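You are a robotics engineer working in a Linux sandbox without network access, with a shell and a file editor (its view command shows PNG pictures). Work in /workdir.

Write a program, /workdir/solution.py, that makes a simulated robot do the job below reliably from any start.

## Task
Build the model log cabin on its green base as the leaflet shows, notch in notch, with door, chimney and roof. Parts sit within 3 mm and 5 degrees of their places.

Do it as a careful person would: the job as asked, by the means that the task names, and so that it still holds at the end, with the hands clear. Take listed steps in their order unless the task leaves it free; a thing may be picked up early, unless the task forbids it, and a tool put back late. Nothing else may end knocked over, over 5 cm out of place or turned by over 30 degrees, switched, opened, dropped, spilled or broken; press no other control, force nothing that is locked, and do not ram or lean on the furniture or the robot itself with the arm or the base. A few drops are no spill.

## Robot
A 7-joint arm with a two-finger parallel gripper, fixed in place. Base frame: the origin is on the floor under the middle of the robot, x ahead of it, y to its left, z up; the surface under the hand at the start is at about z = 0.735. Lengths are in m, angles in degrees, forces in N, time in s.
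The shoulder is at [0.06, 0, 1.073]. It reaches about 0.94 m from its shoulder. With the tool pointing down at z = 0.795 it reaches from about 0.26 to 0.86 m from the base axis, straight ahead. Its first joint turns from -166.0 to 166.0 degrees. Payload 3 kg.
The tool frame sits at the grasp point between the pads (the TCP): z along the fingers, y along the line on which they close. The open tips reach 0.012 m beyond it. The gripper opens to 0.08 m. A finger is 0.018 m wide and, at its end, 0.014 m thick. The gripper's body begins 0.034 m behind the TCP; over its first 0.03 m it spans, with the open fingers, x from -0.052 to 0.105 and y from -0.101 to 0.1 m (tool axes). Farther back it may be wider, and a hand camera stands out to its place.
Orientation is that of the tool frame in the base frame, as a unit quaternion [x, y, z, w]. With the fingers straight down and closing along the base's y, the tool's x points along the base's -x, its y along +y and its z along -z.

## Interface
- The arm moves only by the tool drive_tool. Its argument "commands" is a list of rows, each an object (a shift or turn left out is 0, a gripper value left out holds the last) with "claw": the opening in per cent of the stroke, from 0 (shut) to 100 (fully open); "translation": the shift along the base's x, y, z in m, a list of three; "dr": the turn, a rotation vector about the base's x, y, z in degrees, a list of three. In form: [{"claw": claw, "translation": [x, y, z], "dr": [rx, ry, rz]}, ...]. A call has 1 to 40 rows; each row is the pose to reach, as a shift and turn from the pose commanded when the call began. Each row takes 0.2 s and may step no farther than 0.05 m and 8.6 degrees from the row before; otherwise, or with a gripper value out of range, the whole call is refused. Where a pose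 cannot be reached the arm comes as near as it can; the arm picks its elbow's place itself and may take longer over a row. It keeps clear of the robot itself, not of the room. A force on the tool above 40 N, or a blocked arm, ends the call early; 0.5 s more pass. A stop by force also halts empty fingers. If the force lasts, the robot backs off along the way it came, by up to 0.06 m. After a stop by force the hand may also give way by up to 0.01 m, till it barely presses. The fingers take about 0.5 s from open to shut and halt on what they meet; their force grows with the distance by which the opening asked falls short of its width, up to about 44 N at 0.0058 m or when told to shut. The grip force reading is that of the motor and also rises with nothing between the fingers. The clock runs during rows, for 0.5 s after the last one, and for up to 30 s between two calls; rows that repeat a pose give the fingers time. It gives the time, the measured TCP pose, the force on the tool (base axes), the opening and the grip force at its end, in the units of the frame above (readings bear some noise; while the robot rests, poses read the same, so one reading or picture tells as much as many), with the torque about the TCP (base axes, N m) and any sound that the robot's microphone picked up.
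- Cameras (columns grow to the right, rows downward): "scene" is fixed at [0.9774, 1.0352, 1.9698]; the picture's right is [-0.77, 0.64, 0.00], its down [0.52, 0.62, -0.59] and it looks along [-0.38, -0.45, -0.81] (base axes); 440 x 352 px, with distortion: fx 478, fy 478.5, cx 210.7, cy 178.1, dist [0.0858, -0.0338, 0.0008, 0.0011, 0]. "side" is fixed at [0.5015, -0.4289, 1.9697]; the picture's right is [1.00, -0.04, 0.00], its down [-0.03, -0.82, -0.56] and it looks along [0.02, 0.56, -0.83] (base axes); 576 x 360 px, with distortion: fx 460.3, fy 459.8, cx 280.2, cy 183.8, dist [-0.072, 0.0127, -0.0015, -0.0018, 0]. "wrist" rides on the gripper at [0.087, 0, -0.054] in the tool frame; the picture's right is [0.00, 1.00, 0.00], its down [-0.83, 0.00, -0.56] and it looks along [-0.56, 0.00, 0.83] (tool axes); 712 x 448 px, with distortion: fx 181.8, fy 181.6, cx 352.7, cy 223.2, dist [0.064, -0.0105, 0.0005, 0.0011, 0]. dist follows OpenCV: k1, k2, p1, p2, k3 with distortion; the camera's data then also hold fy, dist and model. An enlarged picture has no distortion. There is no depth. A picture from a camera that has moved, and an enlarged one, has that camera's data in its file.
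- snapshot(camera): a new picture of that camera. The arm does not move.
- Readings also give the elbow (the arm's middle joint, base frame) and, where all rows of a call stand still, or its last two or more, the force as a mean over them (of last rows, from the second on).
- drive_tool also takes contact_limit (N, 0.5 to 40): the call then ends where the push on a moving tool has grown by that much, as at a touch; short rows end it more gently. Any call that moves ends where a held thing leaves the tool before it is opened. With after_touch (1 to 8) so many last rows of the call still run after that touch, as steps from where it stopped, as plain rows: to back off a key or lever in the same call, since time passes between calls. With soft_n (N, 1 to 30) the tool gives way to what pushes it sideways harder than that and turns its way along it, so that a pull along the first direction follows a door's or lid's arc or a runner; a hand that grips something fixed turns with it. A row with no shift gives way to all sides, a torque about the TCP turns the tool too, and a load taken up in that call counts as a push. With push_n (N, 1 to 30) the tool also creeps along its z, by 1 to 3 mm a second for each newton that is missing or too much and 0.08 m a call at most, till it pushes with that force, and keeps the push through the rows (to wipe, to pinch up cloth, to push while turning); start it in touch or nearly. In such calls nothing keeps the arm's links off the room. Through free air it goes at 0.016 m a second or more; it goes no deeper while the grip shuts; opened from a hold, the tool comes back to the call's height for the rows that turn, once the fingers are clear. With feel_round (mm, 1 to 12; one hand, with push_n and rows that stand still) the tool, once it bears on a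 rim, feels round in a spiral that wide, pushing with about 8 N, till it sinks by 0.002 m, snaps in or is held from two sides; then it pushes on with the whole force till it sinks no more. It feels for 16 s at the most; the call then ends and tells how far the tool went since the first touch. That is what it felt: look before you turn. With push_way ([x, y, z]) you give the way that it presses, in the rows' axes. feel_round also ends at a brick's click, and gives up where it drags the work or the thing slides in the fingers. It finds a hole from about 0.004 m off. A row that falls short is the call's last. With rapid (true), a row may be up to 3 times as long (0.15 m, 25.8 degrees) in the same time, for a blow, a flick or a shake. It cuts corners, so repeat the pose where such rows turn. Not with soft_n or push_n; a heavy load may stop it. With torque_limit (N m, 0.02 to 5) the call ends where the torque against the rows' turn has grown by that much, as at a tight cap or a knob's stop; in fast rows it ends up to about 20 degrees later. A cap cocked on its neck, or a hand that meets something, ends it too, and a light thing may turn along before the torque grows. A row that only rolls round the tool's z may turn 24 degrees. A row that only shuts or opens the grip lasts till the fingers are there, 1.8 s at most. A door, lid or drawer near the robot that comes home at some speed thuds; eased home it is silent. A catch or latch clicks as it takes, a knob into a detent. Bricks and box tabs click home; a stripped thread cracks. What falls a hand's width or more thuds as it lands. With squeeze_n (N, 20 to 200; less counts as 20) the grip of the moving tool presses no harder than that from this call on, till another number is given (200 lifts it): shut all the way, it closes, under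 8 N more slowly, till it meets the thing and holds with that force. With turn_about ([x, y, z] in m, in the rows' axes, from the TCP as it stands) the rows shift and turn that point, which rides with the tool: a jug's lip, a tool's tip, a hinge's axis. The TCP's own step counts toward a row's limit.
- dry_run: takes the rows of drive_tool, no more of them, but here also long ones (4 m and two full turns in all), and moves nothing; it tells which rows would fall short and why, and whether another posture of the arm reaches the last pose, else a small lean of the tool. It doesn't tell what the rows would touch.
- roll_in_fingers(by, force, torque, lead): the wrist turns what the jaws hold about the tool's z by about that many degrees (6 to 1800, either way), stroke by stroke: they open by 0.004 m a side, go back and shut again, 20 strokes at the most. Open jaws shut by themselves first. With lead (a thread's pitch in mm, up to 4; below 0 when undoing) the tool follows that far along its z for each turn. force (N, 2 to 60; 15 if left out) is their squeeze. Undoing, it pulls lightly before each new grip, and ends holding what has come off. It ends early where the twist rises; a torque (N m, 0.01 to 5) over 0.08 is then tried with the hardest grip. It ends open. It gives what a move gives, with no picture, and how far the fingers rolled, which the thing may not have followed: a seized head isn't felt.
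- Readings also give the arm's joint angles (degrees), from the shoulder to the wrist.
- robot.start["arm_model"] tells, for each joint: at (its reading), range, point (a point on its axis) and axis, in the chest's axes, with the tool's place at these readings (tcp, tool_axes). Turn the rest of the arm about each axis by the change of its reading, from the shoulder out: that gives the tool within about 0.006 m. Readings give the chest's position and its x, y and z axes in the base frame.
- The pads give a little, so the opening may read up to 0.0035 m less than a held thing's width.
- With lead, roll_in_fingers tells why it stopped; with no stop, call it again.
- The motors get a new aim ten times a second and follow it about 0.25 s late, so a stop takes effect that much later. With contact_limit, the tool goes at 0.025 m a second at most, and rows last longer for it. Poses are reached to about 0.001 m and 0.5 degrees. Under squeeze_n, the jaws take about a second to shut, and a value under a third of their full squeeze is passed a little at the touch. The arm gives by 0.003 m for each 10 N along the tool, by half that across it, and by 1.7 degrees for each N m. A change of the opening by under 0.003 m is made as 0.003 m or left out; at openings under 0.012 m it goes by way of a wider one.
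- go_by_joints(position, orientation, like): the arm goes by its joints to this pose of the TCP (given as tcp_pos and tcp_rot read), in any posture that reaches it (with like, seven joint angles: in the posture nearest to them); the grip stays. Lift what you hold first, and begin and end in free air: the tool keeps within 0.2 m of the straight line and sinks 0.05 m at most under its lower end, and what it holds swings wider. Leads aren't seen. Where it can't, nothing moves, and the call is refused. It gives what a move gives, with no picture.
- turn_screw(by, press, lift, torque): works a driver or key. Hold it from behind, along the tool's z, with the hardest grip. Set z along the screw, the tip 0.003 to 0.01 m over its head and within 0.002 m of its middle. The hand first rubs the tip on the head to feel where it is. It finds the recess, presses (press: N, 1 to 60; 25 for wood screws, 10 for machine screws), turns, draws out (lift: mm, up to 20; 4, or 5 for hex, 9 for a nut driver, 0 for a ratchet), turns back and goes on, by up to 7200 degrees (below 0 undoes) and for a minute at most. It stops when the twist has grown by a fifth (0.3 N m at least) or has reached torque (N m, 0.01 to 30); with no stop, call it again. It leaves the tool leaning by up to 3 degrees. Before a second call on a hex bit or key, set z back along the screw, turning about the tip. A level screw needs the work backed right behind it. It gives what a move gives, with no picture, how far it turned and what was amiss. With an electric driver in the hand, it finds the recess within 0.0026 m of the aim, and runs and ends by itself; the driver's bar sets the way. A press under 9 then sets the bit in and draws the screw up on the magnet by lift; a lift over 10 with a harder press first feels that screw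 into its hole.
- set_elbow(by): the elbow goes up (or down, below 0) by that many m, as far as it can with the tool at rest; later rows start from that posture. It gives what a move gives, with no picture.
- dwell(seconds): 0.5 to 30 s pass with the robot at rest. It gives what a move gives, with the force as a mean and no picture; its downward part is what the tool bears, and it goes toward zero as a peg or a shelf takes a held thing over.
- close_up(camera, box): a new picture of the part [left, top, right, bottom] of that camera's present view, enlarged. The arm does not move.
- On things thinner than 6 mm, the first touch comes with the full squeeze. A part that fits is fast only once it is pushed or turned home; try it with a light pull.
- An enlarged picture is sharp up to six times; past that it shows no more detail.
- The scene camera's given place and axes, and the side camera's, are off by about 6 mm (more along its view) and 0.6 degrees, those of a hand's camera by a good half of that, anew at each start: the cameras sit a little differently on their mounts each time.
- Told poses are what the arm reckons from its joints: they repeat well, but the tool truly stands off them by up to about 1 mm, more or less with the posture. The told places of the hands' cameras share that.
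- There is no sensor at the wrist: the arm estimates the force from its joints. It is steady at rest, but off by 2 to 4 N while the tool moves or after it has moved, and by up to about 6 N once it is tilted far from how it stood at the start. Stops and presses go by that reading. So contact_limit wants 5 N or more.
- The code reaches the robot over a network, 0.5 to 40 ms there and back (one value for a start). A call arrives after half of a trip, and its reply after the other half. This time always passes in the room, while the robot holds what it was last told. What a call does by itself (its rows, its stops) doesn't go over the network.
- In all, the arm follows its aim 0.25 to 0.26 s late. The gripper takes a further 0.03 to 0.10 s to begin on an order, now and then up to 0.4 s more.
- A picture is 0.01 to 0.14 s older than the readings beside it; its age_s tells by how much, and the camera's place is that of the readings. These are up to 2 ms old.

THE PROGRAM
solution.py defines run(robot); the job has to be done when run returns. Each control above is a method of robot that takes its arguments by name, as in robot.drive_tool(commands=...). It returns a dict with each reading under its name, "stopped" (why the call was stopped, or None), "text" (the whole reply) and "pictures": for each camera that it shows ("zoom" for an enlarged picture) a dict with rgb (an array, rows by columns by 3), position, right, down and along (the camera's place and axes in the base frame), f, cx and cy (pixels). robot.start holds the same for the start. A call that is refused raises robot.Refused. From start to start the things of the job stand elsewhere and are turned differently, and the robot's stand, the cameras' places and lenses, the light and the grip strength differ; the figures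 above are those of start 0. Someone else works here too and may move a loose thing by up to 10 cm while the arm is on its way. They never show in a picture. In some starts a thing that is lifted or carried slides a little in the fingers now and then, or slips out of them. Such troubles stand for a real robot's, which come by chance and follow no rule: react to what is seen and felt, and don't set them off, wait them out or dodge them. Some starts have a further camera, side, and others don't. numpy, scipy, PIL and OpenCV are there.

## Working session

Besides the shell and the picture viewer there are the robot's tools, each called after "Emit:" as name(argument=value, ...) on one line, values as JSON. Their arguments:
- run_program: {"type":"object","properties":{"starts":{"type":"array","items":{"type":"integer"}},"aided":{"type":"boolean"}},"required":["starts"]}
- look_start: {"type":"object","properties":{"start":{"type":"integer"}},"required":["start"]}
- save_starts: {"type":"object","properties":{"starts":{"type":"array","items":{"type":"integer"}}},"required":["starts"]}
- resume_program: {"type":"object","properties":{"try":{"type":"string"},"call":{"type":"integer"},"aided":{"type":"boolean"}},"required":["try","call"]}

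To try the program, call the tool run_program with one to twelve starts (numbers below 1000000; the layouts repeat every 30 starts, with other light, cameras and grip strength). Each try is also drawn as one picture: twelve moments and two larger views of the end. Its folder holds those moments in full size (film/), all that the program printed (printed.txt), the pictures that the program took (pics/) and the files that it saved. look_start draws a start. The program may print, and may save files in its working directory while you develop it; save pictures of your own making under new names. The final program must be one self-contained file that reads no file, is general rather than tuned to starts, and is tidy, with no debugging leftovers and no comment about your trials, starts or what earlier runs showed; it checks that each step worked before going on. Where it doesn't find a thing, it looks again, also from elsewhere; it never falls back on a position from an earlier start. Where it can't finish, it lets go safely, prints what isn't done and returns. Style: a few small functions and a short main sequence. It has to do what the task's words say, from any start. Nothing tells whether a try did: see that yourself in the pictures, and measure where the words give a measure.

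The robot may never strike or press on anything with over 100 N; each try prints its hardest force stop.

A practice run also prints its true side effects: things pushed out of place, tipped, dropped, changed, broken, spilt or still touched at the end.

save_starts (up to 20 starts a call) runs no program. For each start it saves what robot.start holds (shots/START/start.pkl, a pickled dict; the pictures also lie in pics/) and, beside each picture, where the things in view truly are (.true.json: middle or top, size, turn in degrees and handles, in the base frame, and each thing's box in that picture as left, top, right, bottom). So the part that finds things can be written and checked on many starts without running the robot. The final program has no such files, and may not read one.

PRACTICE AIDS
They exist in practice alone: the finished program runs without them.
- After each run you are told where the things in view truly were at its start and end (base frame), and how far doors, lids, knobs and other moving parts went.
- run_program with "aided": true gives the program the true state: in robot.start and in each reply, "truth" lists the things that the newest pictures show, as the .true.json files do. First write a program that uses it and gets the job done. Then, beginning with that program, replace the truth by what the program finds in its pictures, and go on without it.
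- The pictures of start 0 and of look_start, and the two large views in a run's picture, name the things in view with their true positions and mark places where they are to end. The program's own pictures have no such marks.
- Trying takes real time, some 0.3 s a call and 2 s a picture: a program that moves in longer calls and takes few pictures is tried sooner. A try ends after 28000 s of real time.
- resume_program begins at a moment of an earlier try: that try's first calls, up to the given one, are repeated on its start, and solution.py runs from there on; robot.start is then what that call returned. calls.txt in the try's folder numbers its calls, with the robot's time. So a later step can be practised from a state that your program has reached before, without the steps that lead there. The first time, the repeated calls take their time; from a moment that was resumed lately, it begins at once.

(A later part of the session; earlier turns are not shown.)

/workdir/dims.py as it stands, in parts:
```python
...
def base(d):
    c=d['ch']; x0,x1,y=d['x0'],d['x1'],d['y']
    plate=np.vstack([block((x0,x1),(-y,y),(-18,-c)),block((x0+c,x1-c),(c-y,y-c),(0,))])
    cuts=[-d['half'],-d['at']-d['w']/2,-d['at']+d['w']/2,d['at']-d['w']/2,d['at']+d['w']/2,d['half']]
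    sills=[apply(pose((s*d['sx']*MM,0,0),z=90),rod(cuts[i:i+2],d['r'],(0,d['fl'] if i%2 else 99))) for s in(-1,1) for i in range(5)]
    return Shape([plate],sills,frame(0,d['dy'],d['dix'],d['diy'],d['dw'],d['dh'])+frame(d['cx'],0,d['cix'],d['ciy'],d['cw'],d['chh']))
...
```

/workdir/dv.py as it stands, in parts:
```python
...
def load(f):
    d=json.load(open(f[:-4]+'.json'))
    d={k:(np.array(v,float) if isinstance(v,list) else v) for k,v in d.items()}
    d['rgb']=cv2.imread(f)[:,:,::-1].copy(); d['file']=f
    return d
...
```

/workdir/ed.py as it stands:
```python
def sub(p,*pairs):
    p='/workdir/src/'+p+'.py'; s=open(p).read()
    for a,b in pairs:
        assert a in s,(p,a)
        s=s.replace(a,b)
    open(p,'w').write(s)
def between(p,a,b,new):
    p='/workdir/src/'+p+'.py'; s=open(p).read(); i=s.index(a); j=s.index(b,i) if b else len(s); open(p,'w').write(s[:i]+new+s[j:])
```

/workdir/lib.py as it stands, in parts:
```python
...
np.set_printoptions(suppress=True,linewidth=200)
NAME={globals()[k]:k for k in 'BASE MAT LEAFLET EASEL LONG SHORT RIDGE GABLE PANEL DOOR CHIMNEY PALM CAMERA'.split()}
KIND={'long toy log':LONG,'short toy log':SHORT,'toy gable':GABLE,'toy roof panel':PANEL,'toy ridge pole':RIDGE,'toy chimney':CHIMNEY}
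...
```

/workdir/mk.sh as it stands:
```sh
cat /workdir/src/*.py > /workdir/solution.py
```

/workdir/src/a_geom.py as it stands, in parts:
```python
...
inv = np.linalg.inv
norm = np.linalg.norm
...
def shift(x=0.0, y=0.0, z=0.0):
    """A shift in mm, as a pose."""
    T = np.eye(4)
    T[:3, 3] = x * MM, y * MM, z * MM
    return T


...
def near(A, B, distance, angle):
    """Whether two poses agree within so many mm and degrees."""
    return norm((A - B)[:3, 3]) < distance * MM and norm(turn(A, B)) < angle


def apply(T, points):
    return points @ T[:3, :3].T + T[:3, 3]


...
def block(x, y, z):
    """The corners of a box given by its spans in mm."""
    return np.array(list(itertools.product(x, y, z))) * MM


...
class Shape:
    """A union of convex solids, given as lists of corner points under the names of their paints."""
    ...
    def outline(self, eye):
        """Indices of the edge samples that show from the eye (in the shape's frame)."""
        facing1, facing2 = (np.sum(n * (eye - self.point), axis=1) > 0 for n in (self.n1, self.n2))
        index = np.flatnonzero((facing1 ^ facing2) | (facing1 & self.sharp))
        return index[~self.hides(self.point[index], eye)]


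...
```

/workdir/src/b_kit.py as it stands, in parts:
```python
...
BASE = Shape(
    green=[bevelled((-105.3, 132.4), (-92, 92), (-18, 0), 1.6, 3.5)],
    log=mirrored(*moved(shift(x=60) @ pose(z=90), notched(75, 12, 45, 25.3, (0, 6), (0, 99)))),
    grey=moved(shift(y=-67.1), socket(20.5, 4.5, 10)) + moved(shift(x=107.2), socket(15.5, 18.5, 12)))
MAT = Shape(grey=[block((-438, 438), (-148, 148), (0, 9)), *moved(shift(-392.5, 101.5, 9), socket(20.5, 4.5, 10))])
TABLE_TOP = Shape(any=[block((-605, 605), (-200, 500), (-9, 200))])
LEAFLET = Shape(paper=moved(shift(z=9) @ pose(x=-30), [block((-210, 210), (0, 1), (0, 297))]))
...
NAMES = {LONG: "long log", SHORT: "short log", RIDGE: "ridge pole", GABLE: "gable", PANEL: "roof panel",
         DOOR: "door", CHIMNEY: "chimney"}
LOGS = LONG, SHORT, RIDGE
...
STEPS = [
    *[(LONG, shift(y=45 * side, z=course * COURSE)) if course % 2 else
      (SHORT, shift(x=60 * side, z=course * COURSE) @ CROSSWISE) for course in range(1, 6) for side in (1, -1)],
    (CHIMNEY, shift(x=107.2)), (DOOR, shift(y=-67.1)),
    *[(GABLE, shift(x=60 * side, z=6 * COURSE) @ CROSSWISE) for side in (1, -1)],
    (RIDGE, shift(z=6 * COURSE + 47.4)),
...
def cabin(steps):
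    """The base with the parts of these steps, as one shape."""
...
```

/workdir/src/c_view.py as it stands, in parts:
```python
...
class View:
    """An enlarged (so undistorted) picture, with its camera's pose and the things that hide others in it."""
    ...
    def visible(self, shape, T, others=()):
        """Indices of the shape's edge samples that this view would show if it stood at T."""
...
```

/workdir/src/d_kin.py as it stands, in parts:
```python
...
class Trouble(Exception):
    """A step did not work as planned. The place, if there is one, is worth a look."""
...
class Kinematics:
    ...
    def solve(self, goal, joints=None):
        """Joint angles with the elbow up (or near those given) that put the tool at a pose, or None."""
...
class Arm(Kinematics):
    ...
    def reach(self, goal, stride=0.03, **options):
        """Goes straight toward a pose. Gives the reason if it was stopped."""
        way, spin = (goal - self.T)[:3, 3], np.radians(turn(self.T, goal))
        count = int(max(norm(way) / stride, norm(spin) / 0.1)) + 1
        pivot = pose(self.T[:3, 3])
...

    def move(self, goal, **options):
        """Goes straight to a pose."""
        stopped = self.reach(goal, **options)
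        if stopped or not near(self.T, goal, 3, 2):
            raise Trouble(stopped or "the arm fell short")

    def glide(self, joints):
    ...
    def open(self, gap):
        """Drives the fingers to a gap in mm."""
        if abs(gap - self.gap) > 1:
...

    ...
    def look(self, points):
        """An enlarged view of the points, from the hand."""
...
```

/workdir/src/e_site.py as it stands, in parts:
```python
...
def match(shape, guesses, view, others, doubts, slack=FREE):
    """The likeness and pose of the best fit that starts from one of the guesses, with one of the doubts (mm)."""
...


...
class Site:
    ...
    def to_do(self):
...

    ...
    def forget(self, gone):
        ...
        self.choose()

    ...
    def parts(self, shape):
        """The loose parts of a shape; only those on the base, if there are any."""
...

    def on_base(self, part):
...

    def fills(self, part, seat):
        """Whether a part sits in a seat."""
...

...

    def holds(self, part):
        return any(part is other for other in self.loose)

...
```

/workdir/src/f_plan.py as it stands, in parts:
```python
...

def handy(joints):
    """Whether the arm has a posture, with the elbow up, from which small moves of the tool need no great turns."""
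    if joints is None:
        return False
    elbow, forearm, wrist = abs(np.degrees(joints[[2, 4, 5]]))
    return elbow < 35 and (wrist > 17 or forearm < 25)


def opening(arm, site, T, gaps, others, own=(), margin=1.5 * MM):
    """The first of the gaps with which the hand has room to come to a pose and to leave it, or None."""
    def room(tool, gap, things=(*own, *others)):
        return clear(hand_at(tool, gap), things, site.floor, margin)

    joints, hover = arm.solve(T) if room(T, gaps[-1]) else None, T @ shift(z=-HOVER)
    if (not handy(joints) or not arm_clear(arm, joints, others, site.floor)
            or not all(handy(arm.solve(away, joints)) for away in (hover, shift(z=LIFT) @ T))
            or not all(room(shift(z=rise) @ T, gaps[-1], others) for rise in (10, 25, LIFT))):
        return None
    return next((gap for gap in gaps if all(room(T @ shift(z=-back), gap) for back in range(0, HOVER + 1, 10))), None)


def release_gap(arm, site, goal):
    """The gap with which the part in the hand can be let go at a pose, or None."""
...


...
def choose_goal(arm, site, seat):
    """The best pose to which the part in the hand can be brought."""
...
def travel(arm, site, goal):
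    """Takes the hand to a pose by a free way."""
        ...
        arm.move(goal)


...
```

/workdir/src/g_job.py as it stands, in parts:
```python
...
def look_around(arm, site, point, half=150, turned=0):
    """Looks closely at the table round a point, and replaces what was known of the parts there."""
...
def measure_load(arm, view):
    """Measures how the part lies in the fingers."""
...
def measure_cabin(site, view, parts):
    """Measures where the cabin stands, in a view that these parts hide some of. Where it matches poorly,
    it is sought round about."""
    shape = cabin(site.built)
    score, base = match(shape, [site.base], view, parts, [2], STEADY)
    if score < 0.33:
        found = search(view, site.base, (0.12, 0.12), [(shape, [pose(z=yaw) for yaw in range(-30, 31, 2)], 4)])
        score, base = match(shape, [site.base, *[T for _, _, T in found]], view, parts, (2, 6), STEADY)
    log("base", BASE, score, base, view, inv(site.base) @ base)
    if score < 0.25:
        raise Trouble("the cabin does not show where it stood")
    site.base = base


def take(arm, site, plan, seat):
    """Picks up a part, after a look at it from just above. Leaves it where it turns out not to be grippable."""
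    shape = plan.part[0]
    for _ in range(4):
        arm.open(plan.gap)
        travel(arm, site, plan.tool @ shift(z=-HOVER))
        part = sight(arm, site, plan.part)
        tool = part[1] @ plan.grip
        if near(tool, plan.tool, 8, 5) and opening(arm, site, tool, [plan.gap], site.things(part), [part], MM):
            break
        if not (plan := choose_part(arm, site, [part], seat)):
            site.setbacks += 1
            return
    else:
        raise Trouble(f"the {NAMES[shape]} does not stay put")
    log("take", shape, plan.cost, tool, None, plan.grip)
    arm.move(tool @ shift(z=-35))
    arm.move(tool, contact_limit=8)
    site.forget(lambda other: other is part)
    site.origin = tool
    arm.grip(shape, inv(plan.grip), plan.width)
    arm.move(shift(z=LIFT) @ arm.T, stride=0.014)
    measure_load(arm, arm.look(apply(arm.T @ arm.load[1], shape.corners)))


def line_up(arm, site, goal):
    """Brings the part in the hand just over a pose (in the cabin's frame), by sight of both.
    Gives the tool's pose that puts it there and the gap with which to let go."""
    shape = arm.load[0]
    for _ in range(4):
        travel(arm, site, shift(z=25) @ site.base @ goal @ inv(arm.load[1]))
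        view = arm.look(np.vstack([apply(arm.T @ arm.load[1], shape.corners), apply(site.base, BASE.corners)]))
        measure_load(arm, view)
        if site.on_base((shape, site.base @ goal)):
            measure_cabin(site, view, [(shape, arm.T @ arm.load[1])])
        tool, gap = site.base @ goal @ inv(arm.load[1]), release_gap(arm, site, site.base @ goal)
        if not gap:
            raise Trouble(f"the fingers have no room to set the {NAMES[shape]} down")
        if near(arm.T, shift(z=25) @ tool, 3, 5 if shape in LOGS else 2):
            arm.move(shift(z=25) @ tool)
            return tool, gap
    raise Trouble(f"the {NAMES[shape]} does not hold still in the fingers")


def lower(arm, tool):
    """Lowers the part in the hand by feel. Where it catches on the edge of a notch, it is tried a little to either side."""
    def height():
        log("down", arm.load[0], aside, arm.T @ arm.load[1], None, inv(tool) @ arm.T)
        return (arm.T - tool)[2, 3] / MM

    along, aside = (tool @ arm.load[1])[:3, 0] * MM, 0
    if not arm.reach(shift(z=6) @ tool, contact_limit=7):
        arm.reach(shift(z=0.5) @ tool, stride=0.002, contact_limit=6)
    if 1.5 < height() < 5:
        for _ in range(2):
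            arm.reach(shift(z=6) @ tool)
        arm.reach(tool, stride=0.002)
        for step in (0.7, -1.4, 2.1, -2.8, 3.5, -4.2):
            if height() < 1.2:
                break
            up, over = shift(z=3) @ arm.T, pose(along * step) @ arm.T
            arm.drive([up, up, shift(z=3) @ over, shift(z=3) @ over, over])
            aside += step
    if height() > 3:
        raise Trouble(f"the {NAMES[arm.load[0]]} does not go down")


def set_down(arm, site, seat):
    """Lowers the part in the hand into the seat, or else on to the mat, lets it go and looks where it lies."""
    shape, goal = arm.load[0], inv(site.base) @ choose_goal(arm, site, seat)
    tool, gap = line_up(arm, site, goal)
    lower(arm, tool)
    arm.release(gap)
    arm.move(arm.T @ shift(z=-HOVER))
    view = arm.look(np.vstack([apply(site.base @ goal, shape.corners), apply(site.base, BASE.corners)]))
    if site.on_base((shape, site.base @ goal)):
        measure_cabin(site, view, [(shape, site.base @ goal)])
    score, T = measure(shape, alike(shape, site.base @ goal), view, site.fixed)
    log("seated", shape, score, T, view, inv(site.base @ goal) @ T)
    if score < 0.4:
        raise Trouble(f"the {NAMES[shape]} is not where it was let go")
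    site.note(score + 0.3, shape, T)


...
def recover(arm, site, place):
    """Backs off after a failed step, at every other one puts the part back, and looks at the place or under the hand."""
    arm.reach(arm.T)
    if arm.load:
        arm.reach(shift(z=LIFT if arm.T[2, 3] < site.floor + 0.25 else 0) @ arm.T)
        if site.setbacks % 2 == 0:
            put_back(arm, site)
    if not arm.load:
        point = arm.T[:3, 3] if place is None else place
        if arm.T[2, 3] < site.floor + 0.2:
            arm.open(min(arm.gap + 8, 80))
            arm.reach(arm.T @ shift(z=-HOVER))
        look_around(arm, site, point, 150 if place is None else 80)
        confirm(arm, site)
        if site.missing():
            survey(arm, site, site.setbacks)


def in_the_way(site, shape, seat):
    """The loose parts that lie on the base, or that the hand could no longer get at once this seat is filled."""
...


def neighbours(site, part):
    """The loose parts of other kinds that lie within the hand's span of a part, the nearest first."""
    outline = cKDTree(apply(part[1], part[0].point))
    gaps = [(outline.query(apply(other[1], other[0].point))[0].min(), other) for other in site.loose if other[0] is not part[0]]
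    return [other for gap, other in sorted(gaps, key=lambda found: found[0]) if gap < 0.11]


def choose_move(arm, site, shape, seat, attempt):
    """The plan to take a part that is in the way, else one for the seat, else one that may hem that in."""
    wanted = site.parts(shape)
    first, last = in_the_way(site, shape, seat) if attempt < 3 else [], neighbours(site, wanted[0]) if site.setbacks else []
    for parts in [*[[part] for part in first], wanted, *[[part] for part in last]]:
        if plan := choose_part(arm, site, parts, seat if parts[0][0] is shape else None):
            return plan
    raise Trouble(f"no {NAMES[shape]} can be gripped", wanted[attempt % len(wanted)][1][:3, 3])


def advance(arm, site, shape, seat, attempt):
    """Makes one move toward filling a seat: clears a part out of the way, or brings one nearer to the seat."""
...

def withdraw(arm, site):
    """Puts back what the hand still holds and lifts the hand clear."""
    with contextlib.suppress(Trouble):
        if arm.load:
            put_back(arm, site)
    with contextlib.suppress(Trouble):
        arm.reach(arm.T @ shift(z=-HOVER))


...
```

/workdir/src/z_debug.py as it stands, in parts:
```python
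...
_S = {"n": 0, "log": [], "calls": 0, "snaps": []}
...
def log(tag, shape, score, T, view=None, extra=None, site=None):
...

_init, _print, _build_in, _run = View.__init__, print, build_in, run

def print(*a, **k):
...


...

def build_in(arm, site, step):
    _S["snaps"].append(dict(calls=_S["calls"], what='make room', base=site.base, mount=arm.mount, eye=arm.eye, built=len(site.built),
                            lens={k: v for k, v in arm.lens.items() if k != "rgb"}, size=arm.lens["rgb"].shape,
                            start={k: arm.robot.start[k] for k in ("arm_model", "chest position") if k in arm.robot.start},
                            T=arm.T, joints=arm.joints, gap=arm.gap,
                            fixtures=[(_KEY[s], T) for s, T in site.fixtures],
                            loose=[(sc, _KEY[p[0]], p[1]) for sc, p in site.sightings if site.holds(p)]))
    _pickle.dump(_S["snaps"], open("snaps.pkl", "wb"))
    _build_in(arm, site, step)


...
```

```bash
cd /workdir && python - <<'E'
import numpy as np,collections
R=[l.split() for l in open('tmp/review.txt')]
by=collections.defaultdict(list)
for r in R: by[r[4]].append([float(x) for x in r[5:]])
for k,v in by.items():
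    v=np.array(v); off=np.linalg.norm(v[:,3:6],axis=1); ang=np.linalg.norm(v[:,6:9],axis=1)
    print(k,len(v),'like',np.percentile(v[:,1],[0,2,10,50]).round(2),'fit',np.percentile(v[:,2],[0,2,10,50]).round(2),'off',np.percentile(off,[50,90,98,100]).round(1),'ang',np.percentile(ang,[50,90,98,100]).round(1))
print()
for r in R:
    x=[float(a) for a in r[5:]]
    if max(x[1],x[2])<.35 or np.linalg.norm(x[3:6])>2.8: print(*r)
E
```

```text
LONG 198 like [0.3  0.36 0.42 0.55] fit [0.38 0.44 0.51 0.67] off [0.7 1.2 2.1 2.8] ang [ 1.5 14.1 26.9 55.6]
SHORT 122 like [0.31 0.42 0.46 0.56] fit [0.3  0.44 0.51 0.65] off [0.6 1.5 2.3 4.5] ang [ 3.1 10.2 18.9 20.7]
CHIMNEY 36 like [0.23 0.25 0.42 0.63] fit [0.54 0.59 0.68 0.76] off [1.5 2.8 3.9 4.2] ang [0.7 1.8 2.2 2.2]
DOOR 33 like [0.14 0.15 0.15 0.44] fit [0.13 0.14 0.17 0.52] off [ 6.6 17.8 23.  23.5] ang [ 3.5  9.  11.1 11.7]
GABLE 53 like [0.18 0.24 0.33 0.52] fit [0.51 0.53 0.56 0.67] off [1.1 1.7 2.  2. ] ang [0.4 1.5 2.1 2.2]
RIDGE 19 like [0.22 0.22 0.23 0.33] fit [0.3  0.31 0.33 0.53] off [ 2.   6.5 13.9 17.9] ang [ 2.8 11.1 20.2 24.8]
PANEL 14 like [0.43 0.43 0.45 0.52] fit [0.57 0.57 0.58 0.66] off [1.3 2.3 2.6 2.7] ang [0.5 1.3 1.8 1.8]

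038_start1 40 4 3 SHORT 0.77 0.46 0.48 1.4 -2.5 1.9 8.7 -1.1 -1.6
038_start1 81 13 11 DOOR 0.95 0.42 0.39 7.6 -0.1 7.3 -1.0 -5.1 1.9
038_start1 89 15 11 DOOR 0.75 0.44 0.43 7.7 3.8 6.4 2.5 -4.5 1.5
038_start1 97 16 11 DOOR 0.61 0.15 0.16 8.4 -4.7 11.3 -3.0 -5.0 -1.0
038_start1 97 16 14 RIDGE 0.86 0.26 0.3 0.1 -2.4 1.8 0.8 0.8 1.4
038_start2 64 12 11 DOOR 0.45 0.61 0.7 -0.5 -3.6 -0.1 -3.3 0.5 0.4
038_start2 72 14 10 CHIMNEY 0.44 0.23 0.65 2.7 1.6 1.2 0.1 -0.5 0.5
038_start2 77 15 11 DOOR 0.51 0.52 0.56 10.1 12.0 11.0 8.3 -5.6 2.6
038_start2 85 16 11 DOOR 0.61 0.15 0.17 8.2 -4.3 10.0 -2.9 -5.9 -0.9
038_start2 85 16 14 RIDGE 0.87 0.22 0.33 -0.8 -4.6 4.5 -1.6 0.8 0.8
038_start4 63 10 7 SHORT 0.5 0.39 0.44 3.1 2.1 -2.5 -17.3 0.2 0.8
038_start4 75 13 11 DOOR 0.95 0.44 0.48 4.7 0.0 4.6 -0.6 -3.2 2.6
038_start4 91 14 11 DOOR 0.82 0.43 0.63 -5.8 -3.7 -2.3 -3.2 4.3 1.0
038_start4 96 15 11 DOOR 0.55 0.46 0.52 12.1 13.4 13.7 8.7 -7.1 3.4
038_start4 104 16 11 DOOR 0.61 0.14 0.19 4.8 -3.4 7.4 -2.6 -2.5 -0.2
038_start4 104 16 14 RIDGE 0.86 0.26 0.32 4.2 -12.1 12.5 1.0 -7.5 -7.8
038_start5 79 15 11 DOOR 0.5 0.53 0.62 -3.5 -7.7 -1.4 -6.7 3.0 -1.2
038_start5 87 16 11 DOOR 0.59 0.16 0.15 7.0 -3.6 8.3 -2.4 -4.6 -1.0
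038_start8 81 15 10 CHIMNEY 0.8 0.47 0.71 -0.6 4.1 0.7 2.1 0.5 -0.1
038_start8 81 15 11 DOOR 0.48 0.57 0.59 9.8 12.2 9.9 8.3 -6.2 2.8
038_start8 81 15 14 RIDGE 0.41 0.45 0.54 2.1 1.3 6.3 1.8 -2.1 0.9
038_start8 90 16 11 DOOR 0.61 0.16 0.2 6.7 -4.9 6.8 -4.4 -5.9 -0.5
038_start9 75 14 11 DOOR 0.95 0.34 0.48 -3.0 -1.2 0.4 -1.5 2.1 -0.1
038_start9 79 14 11 DOOR 0.44 0.45 0.54 -6.2 -5.4 -3.7 -3.5 3.6 -0.7
038_start9 83 15 10 CHIMNEY 0.77 0.56 0.65 -2.1 -3.1 0.2 -1.5 1.1 -0.1
038_start9 83 15 11 DOOR 0.5 0.46 0.55 4.4 6.3 5.4 4.1 -3.0 1.9
038_start9 92 16 11 DOOR 0.61 0.15 0.24 3.6 -2.6 6.6 -2.1 -2.2 -0.3
038_start22 45 7 3 SHORT 0.48 0.31 0.3 -0.2 -1.2 0.5 -0.7 -0.9 -0.8
038_start22 85 14 11 DOOR 0.95 0.46 0.5 -3.5 -1.1 1.0 -0.6 3.0 0.1
038_start22 90 15 11 DOOR 0.45 0.55 0.57 2.3 2.5 1.1 2.5 -2.1 1.3
038_start22 101 16 11 DOOR 0.61 0.15 0.13 13.5 -6.2 18.2 -3.0 -8.7 -1.8
038_start22 101 16 14 RIDGE 0.88 0.29 0.45 2.2 -3.4 4.7 -1.1 -0.7 -2.3
```

```bash
cd /workdir && cat ed.py t29.py
```

```text
def sub(p,*pairs):
    p='/workdir/src/'+p+'.py'; s=open(p).read()
    for a,b in pairs:
        assert a in s,(p,a)
        s=s.replace(a,b)
    open(p,'w').write(s)
def between(p,a,b,new):
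    p='/workdir/src/'+p+'.py'; s=open(p).read(); i=s.index(a); j=s.index(b,i) if b else len(s); open(p,'w').write(s[:i]+new+s[j:])
exec(open('lib.py').read())
class R: pass
for s in map(int,sys.argv[1:]):
    S=truesite(s); B=S.base; r=R(); r.start=start(s); arm=Arm(r); out=[]; T0=time.time()
    lean=lambda T: round(np.degrees(np.arccos(-T[2,2])))
    for shape,seat in STEPS:
        for part in in_the_way(S,shape,seat):
            try:
                plan=choose_part(arm,S,[part],None)
                if not plan: raise Trouble('no grip')
                S.forget(lambda p:p is plan.part); arm.load=part[0],inv(plan.grip); arm.width=plan.width
                goal=choose_goal(arm,S,None); S.note(1,part[0],goal); out.append(f'room {len(S.built)} {NAME[part[0]]} {show(inv(B)@part[1])[:2]}') if part[0] is not RIDGE else 0
            except Trouble as e: out.append(f'!!! room {len(S.built)} {e} {show(inv(B)@part[1])}'); pickle.dump((B,[(NAME[a],b) for a,b in S.fixtures],[(NAME[a],b) for a,b in S.loose],S.built),open('tmp/dbg.pkl','wb'))
        if not S.parts(shape): S.built+=(len(S.built),); continue
        for n in range(6):
            t0=time.time()
            plan=choose_part(arm,S,S.parts(shape),seat); e='no grip'
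            if not plan:
                bad=S.parts(shape)[0]; out.append(f'!!! {e} {show(inv(B)@bad[1])} r={norm((bad[1][:3,3]-arm.shoulder)[:2]):.3f}'); S.forget(lambda p:p is bad); break
            S.forget(lambda p:p is plan.part); arm.load=shape,inv(plan.grip); arm.gap=plan.width-.6; arm.width=plan.width
            try: goal=choose_goal(arm,S,seat)
            except Trouble as e: out.append(f'!!! {e}'); break
            direct=norm((goal-B@seat)[:3,3])<.02
            arm.T=shift(z=LIFT)@plan.tool; arm.joints=arm.solve(arm.T)
            try: up,c,_=find_route(arm,S,shift(z=25)@goal@plan.grip); route=''
            except Trouble as e: route='NO ROUTE'
            tilt=norm(turn(goal,min(twins(shape,B@seat),key=lambda T:norm(turn(T,goal)))))
            if not direct or route or plan.width==17.3 or plan.cost>3.5 or tilt>8: out.append(f"{NAME[shape]} {show(inv(B)@plan.part[1])} lean {lean(plan.tool)} {lean(goal@plan.grip)} w{plan.width} c{plan.cost:.1f} t{tilt:.0f} {'' if direct else 'via mat'} {route} {time.time()-t0:.0f}s")
            if direct: break
            S.note(1,shape,S.grounded(shape,goal,type('V',(),{'T':shift(z=9999)@goal})))
        S.built+=(len(S.built),)
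    print(f'== {s} {time.time()-T0:.0f}s',*out,sep='\n  ',flush=True)
```

```bash
cd /workdir && python - <<'E'
from ed import *
sub('b_kit',('TABLE_TOP = ','APRON = Shape(any=[block((-441, 441), (-151, 151), (0, 9))])\nTABLE_TOP = '))
sub('d_kin',('''        stopped = self.reach(goal, **options)
        if stopped or not near(self.T, goal, 3, 2):
            raise Trouble(stopped or "the arm fell short")
''','''        for _ in range(2):
            if stopped := self.reach(goal, **options):
                raise Trouble(stopped)
            if near(self.T, goal, 3, 2):
                return
        raise Trouble("the arm fell short")
'''))
sub('f_plan',('def handy(joints):','def handy(joints, T):'),
('return elbow < 35 and (wrist > 17 or forearm < 25)','return elbow < 35 and (wrist > 17 or forearm < 25 and T[2, 2] < -0.95)'),
('''    """The first of the gaps with which the hand has room to come to a pose and to leave it, or None."""
    def room(tool, gap, things=(*own, *others)):''','''    """The first of the gaps with which the hand has room to come to a pose and to leave it, or None.
    It keeps well off the mat's edge, since a nudge to the mat topples what stands on it."""
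    def room(tool, gap, things=(*own, *others, (APRON, site.mat))):'''),
('if (not handy(joints) or','if (not handy(joints, T) or'),
('handy(arm.solve(away, joints)) for','handy(arm.solve(away, joints), T) for'))
sub('e_site',('''    def holds(self, part):''','''    def vanished(self, part, view, others):
        """Whether a thing that should be in plain view does not show in its place."""
        (shape, T), others = part, [other for other in others if other is not part]
        if len(view.visible(shape, T, others)) < 0.7 * len(shape.outline(apply(inv(T), view.T[:3, 3]))):
            return False
        score = match(shape, [T], view, others, (1, 3))[0]
        log("shows", shape, score, T, view)
        return score < 0.2

    def holds(self, part):'''))
sub('g_job',('''    it is sought round about."""
    shape = cabin(site.built)''','''    it is sought round about. Parts that have left their seats count as not built."""
    shape = cabin(site.built)'''),
('''    site.base = base

''','''    site.base = base
    things = [*site.things(), *parts]
    gone = [step for step, part in zip(site.built, things[3:]) if site.vanished(part, view, things)]
    if gone:
        site.built = tuple(step for step in site.built if step not in gone)
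        raise Trouble(f"the {NAMES[STEPS[gone[0]][0]]} has left its seat", base[:3, 3])


def check_neighbours(arm, site, part):
    """Makes sure that the parts round one that is to be taken still lie where they were."""
    others = neighbours(site, part, 0.07)
    if others:
        view = arm.look(np.vstack([apply(T, shape.corners) for shape, T in others]))
        for shape, T in [other for other in others if site.vanished(other, view, site.things())]:
            raise Trouble(f"a {NAMES[shape]} has moved", T[:3, 3])

'''),
('''    log("take", shape''','''    if not site.setbacks:
        check_neighbours(arm, site, part)
    log("take", shape'''),
('''def neighbours(site, part):
    """The loose parts of other kinds that lie within the hand's span of a part, the nearest first."""''','''def neighbours(site, part, reach):
    """The other loose parts that lie within some reach of a part, the nearest first."""'''),
('for other in site.loose if other[0] is not part[0]]','for other in site.loose if other is not part]'),
('if gap < 0.11]','if gap < reach]'),
('''    first, last = in_the_way(site, shape, seat) if attempt < 3 else [], neighbours(site, wanted[0]) if site.setbacks else []
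''','''    first = in_the_way(site, shape, seat) if attempt < 3 else []
    last = [part for part in neighbours(site, wanted[0], 0.11) if part[0] is not shape] if site.setbacks else []
'''),
('''        point = arm.T[:3, 3] if place is None else place
''','''        point = arm.T[:3, 3] if place is None else place
'''),
('''        look_around(arm, site, point, 150 if place is None else 80)
''','''        for half in (150, 80)[:1 + (place is not None)]:
            look_around(arm, site, point, half)
'''))
between('g_job','def line_up','def lower','''def line_up(arm, site, seat):
    """Brings the part in the hand just over the best pose for it, by sight of the part and the cabin.
    Gives that pose in the cabin's frame, and the gap with which to let go."""
    shape, gap = arm.load[0], None
    for _ in range(5):
        if not gap:
            goal = inv(site.base) @ choose_goal(arm, site, seat)
        travel(arm, site, shift(z=25) @ site.base @ goal @ inv(arm.load[1]))
        view = arm.look(np.vstack([apply(arm.T @ arm.load[1], shape.corners), apply(site.base, BASE.corners)]))
        measure_load(arm, view)
        if site.on_base((shape, site.base @ goal)):
            measure_cabin(site, view, [(shape, arm.T @ arm.load[1])])
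        above, gap = shift(z=25) @ site.base @ goal @ inv(arm.load[1]), release_gap(arm, site, site.base @ goal)
        if gap and near(arm.T, above, 3, 5 if shape in LOGS else 2):
            arm.move(above)
            return goal, gap
    raise Trouble(f"the {NAMES[shape]} does not hold still in the fingers")


''')
sub('g_job',('''    shape, goal = arm.load[0], inv(site.base) @ choose_goal(arm, site, seat)
    tool, gap = line_up(arm, site, goal)
    lower(arm, tool)
''','''    shape, (goal, gap) = arm.load[0], line_up(arm, site, seat)
    lower(arm, site.base @ goal @ inv(arm.load[1]))
'''))
between('g_job','def build_in','def withdraw','''def work(arm, site, shape, seat, attempt):
    """Makes a move toward filling a seat, and recovers from it if it goes wrong."""
    try:
        advance(arm, site, shape, seat, attempt)
    except Trouble as trouble:
        print(f"Trying again: {trouble}")
        site.setbacks += 1
        with contextlib.suppress(Trouble):
            recover(arm, site, trouble.place)


def build(arm, site):
    """Works at the leaflet's first open step till its part is seen in its seat, and so on to the last."""
    attempts = collections.Counter()
    while site.to_do:
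        step = site.to_do[0]
        shape, seat = STEPS[step]
        if any(site.fills(part, seat) for part in site.parts(shape)):
            site.built, site.setbacks = (*site.built, step), 0
            site.forget(lambda part: site.fills(part, seat))
        elif attempts[step] < 14:
            work(arm, site, shape, seat, attempts[step])
            attempts[step] += 1
        else:
            raise Trouble(f"the {NAMES[shape]} could not be seated, so the steps from there on are left")


''')
sub('z_debug',('_init, _print, _build_in, _run = View.__init__, print, build_in, run','_init, _print, _work, _run = View.__init__, print, work, run'),
('def build_in(arm, site, step):\n    _S["snaps"]','def work(arm, site, shape, seat, attempt):\n    attempt or _S["snaps"]'),
('    _build_in(arm, site, step)','    _work(arm, site, shape, seat, attempt)'))
E
sed -i 's/MAT LEAFLET EASEL/MAT APRON LEAFLET EASEL/' lib.py; sh mk.sh; (python t29.py $(seq 0 14) > tmp/a.txt 2>&1 &  python t29.py $(seq 15 29) > tmp/b.txt 2>&1; wait); cat tmp/a.txt tmp/b.txt | sed 's/  */ /g; s/\[ /[/g' | tr '\n' ' ' | sed 's/== /\n/g' | cut -c1-420
```

```text
0 14s 
1 9s  LONG [-68.5 -226.3 -15. -88. 0. -177. ] lean 8 35 w23.0 c1.9 t45 1s 
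2 8s 
3 8s 
4 12s 
5 9s 
6 10s 
7 9s 
8 8s 
9 13s 
10 10s 
11 12s 
12 10s  PANEL [439.9 -95.5 -16. 0. -5.5 162. ] lean 5 8 w12 c0.6 t21 2s 
13 12s 
14 12s  SHORT [241.2 -58. -6. 0. 0. -1. ] lean 0 0 w17.3 c3.5 t0 1s 
15 12s 
16 10s 
17 10s 
18 9s 
19 11s 
20 12s 
21 9s 
22 10s  LONG [-330.2 205.1 -15.1 -84. 0. 19. ] lean 6 30 w23.0 c2.4 t60 1s 
23 10s  LONG [-247.4 120.9 -15. 0. 0. 178. ] lean 0 0 w17.3 c3.5 t0 0s 
24 12s 
25 9s 
26 9s 
27 9s 
28 12s 
29 20s 
```

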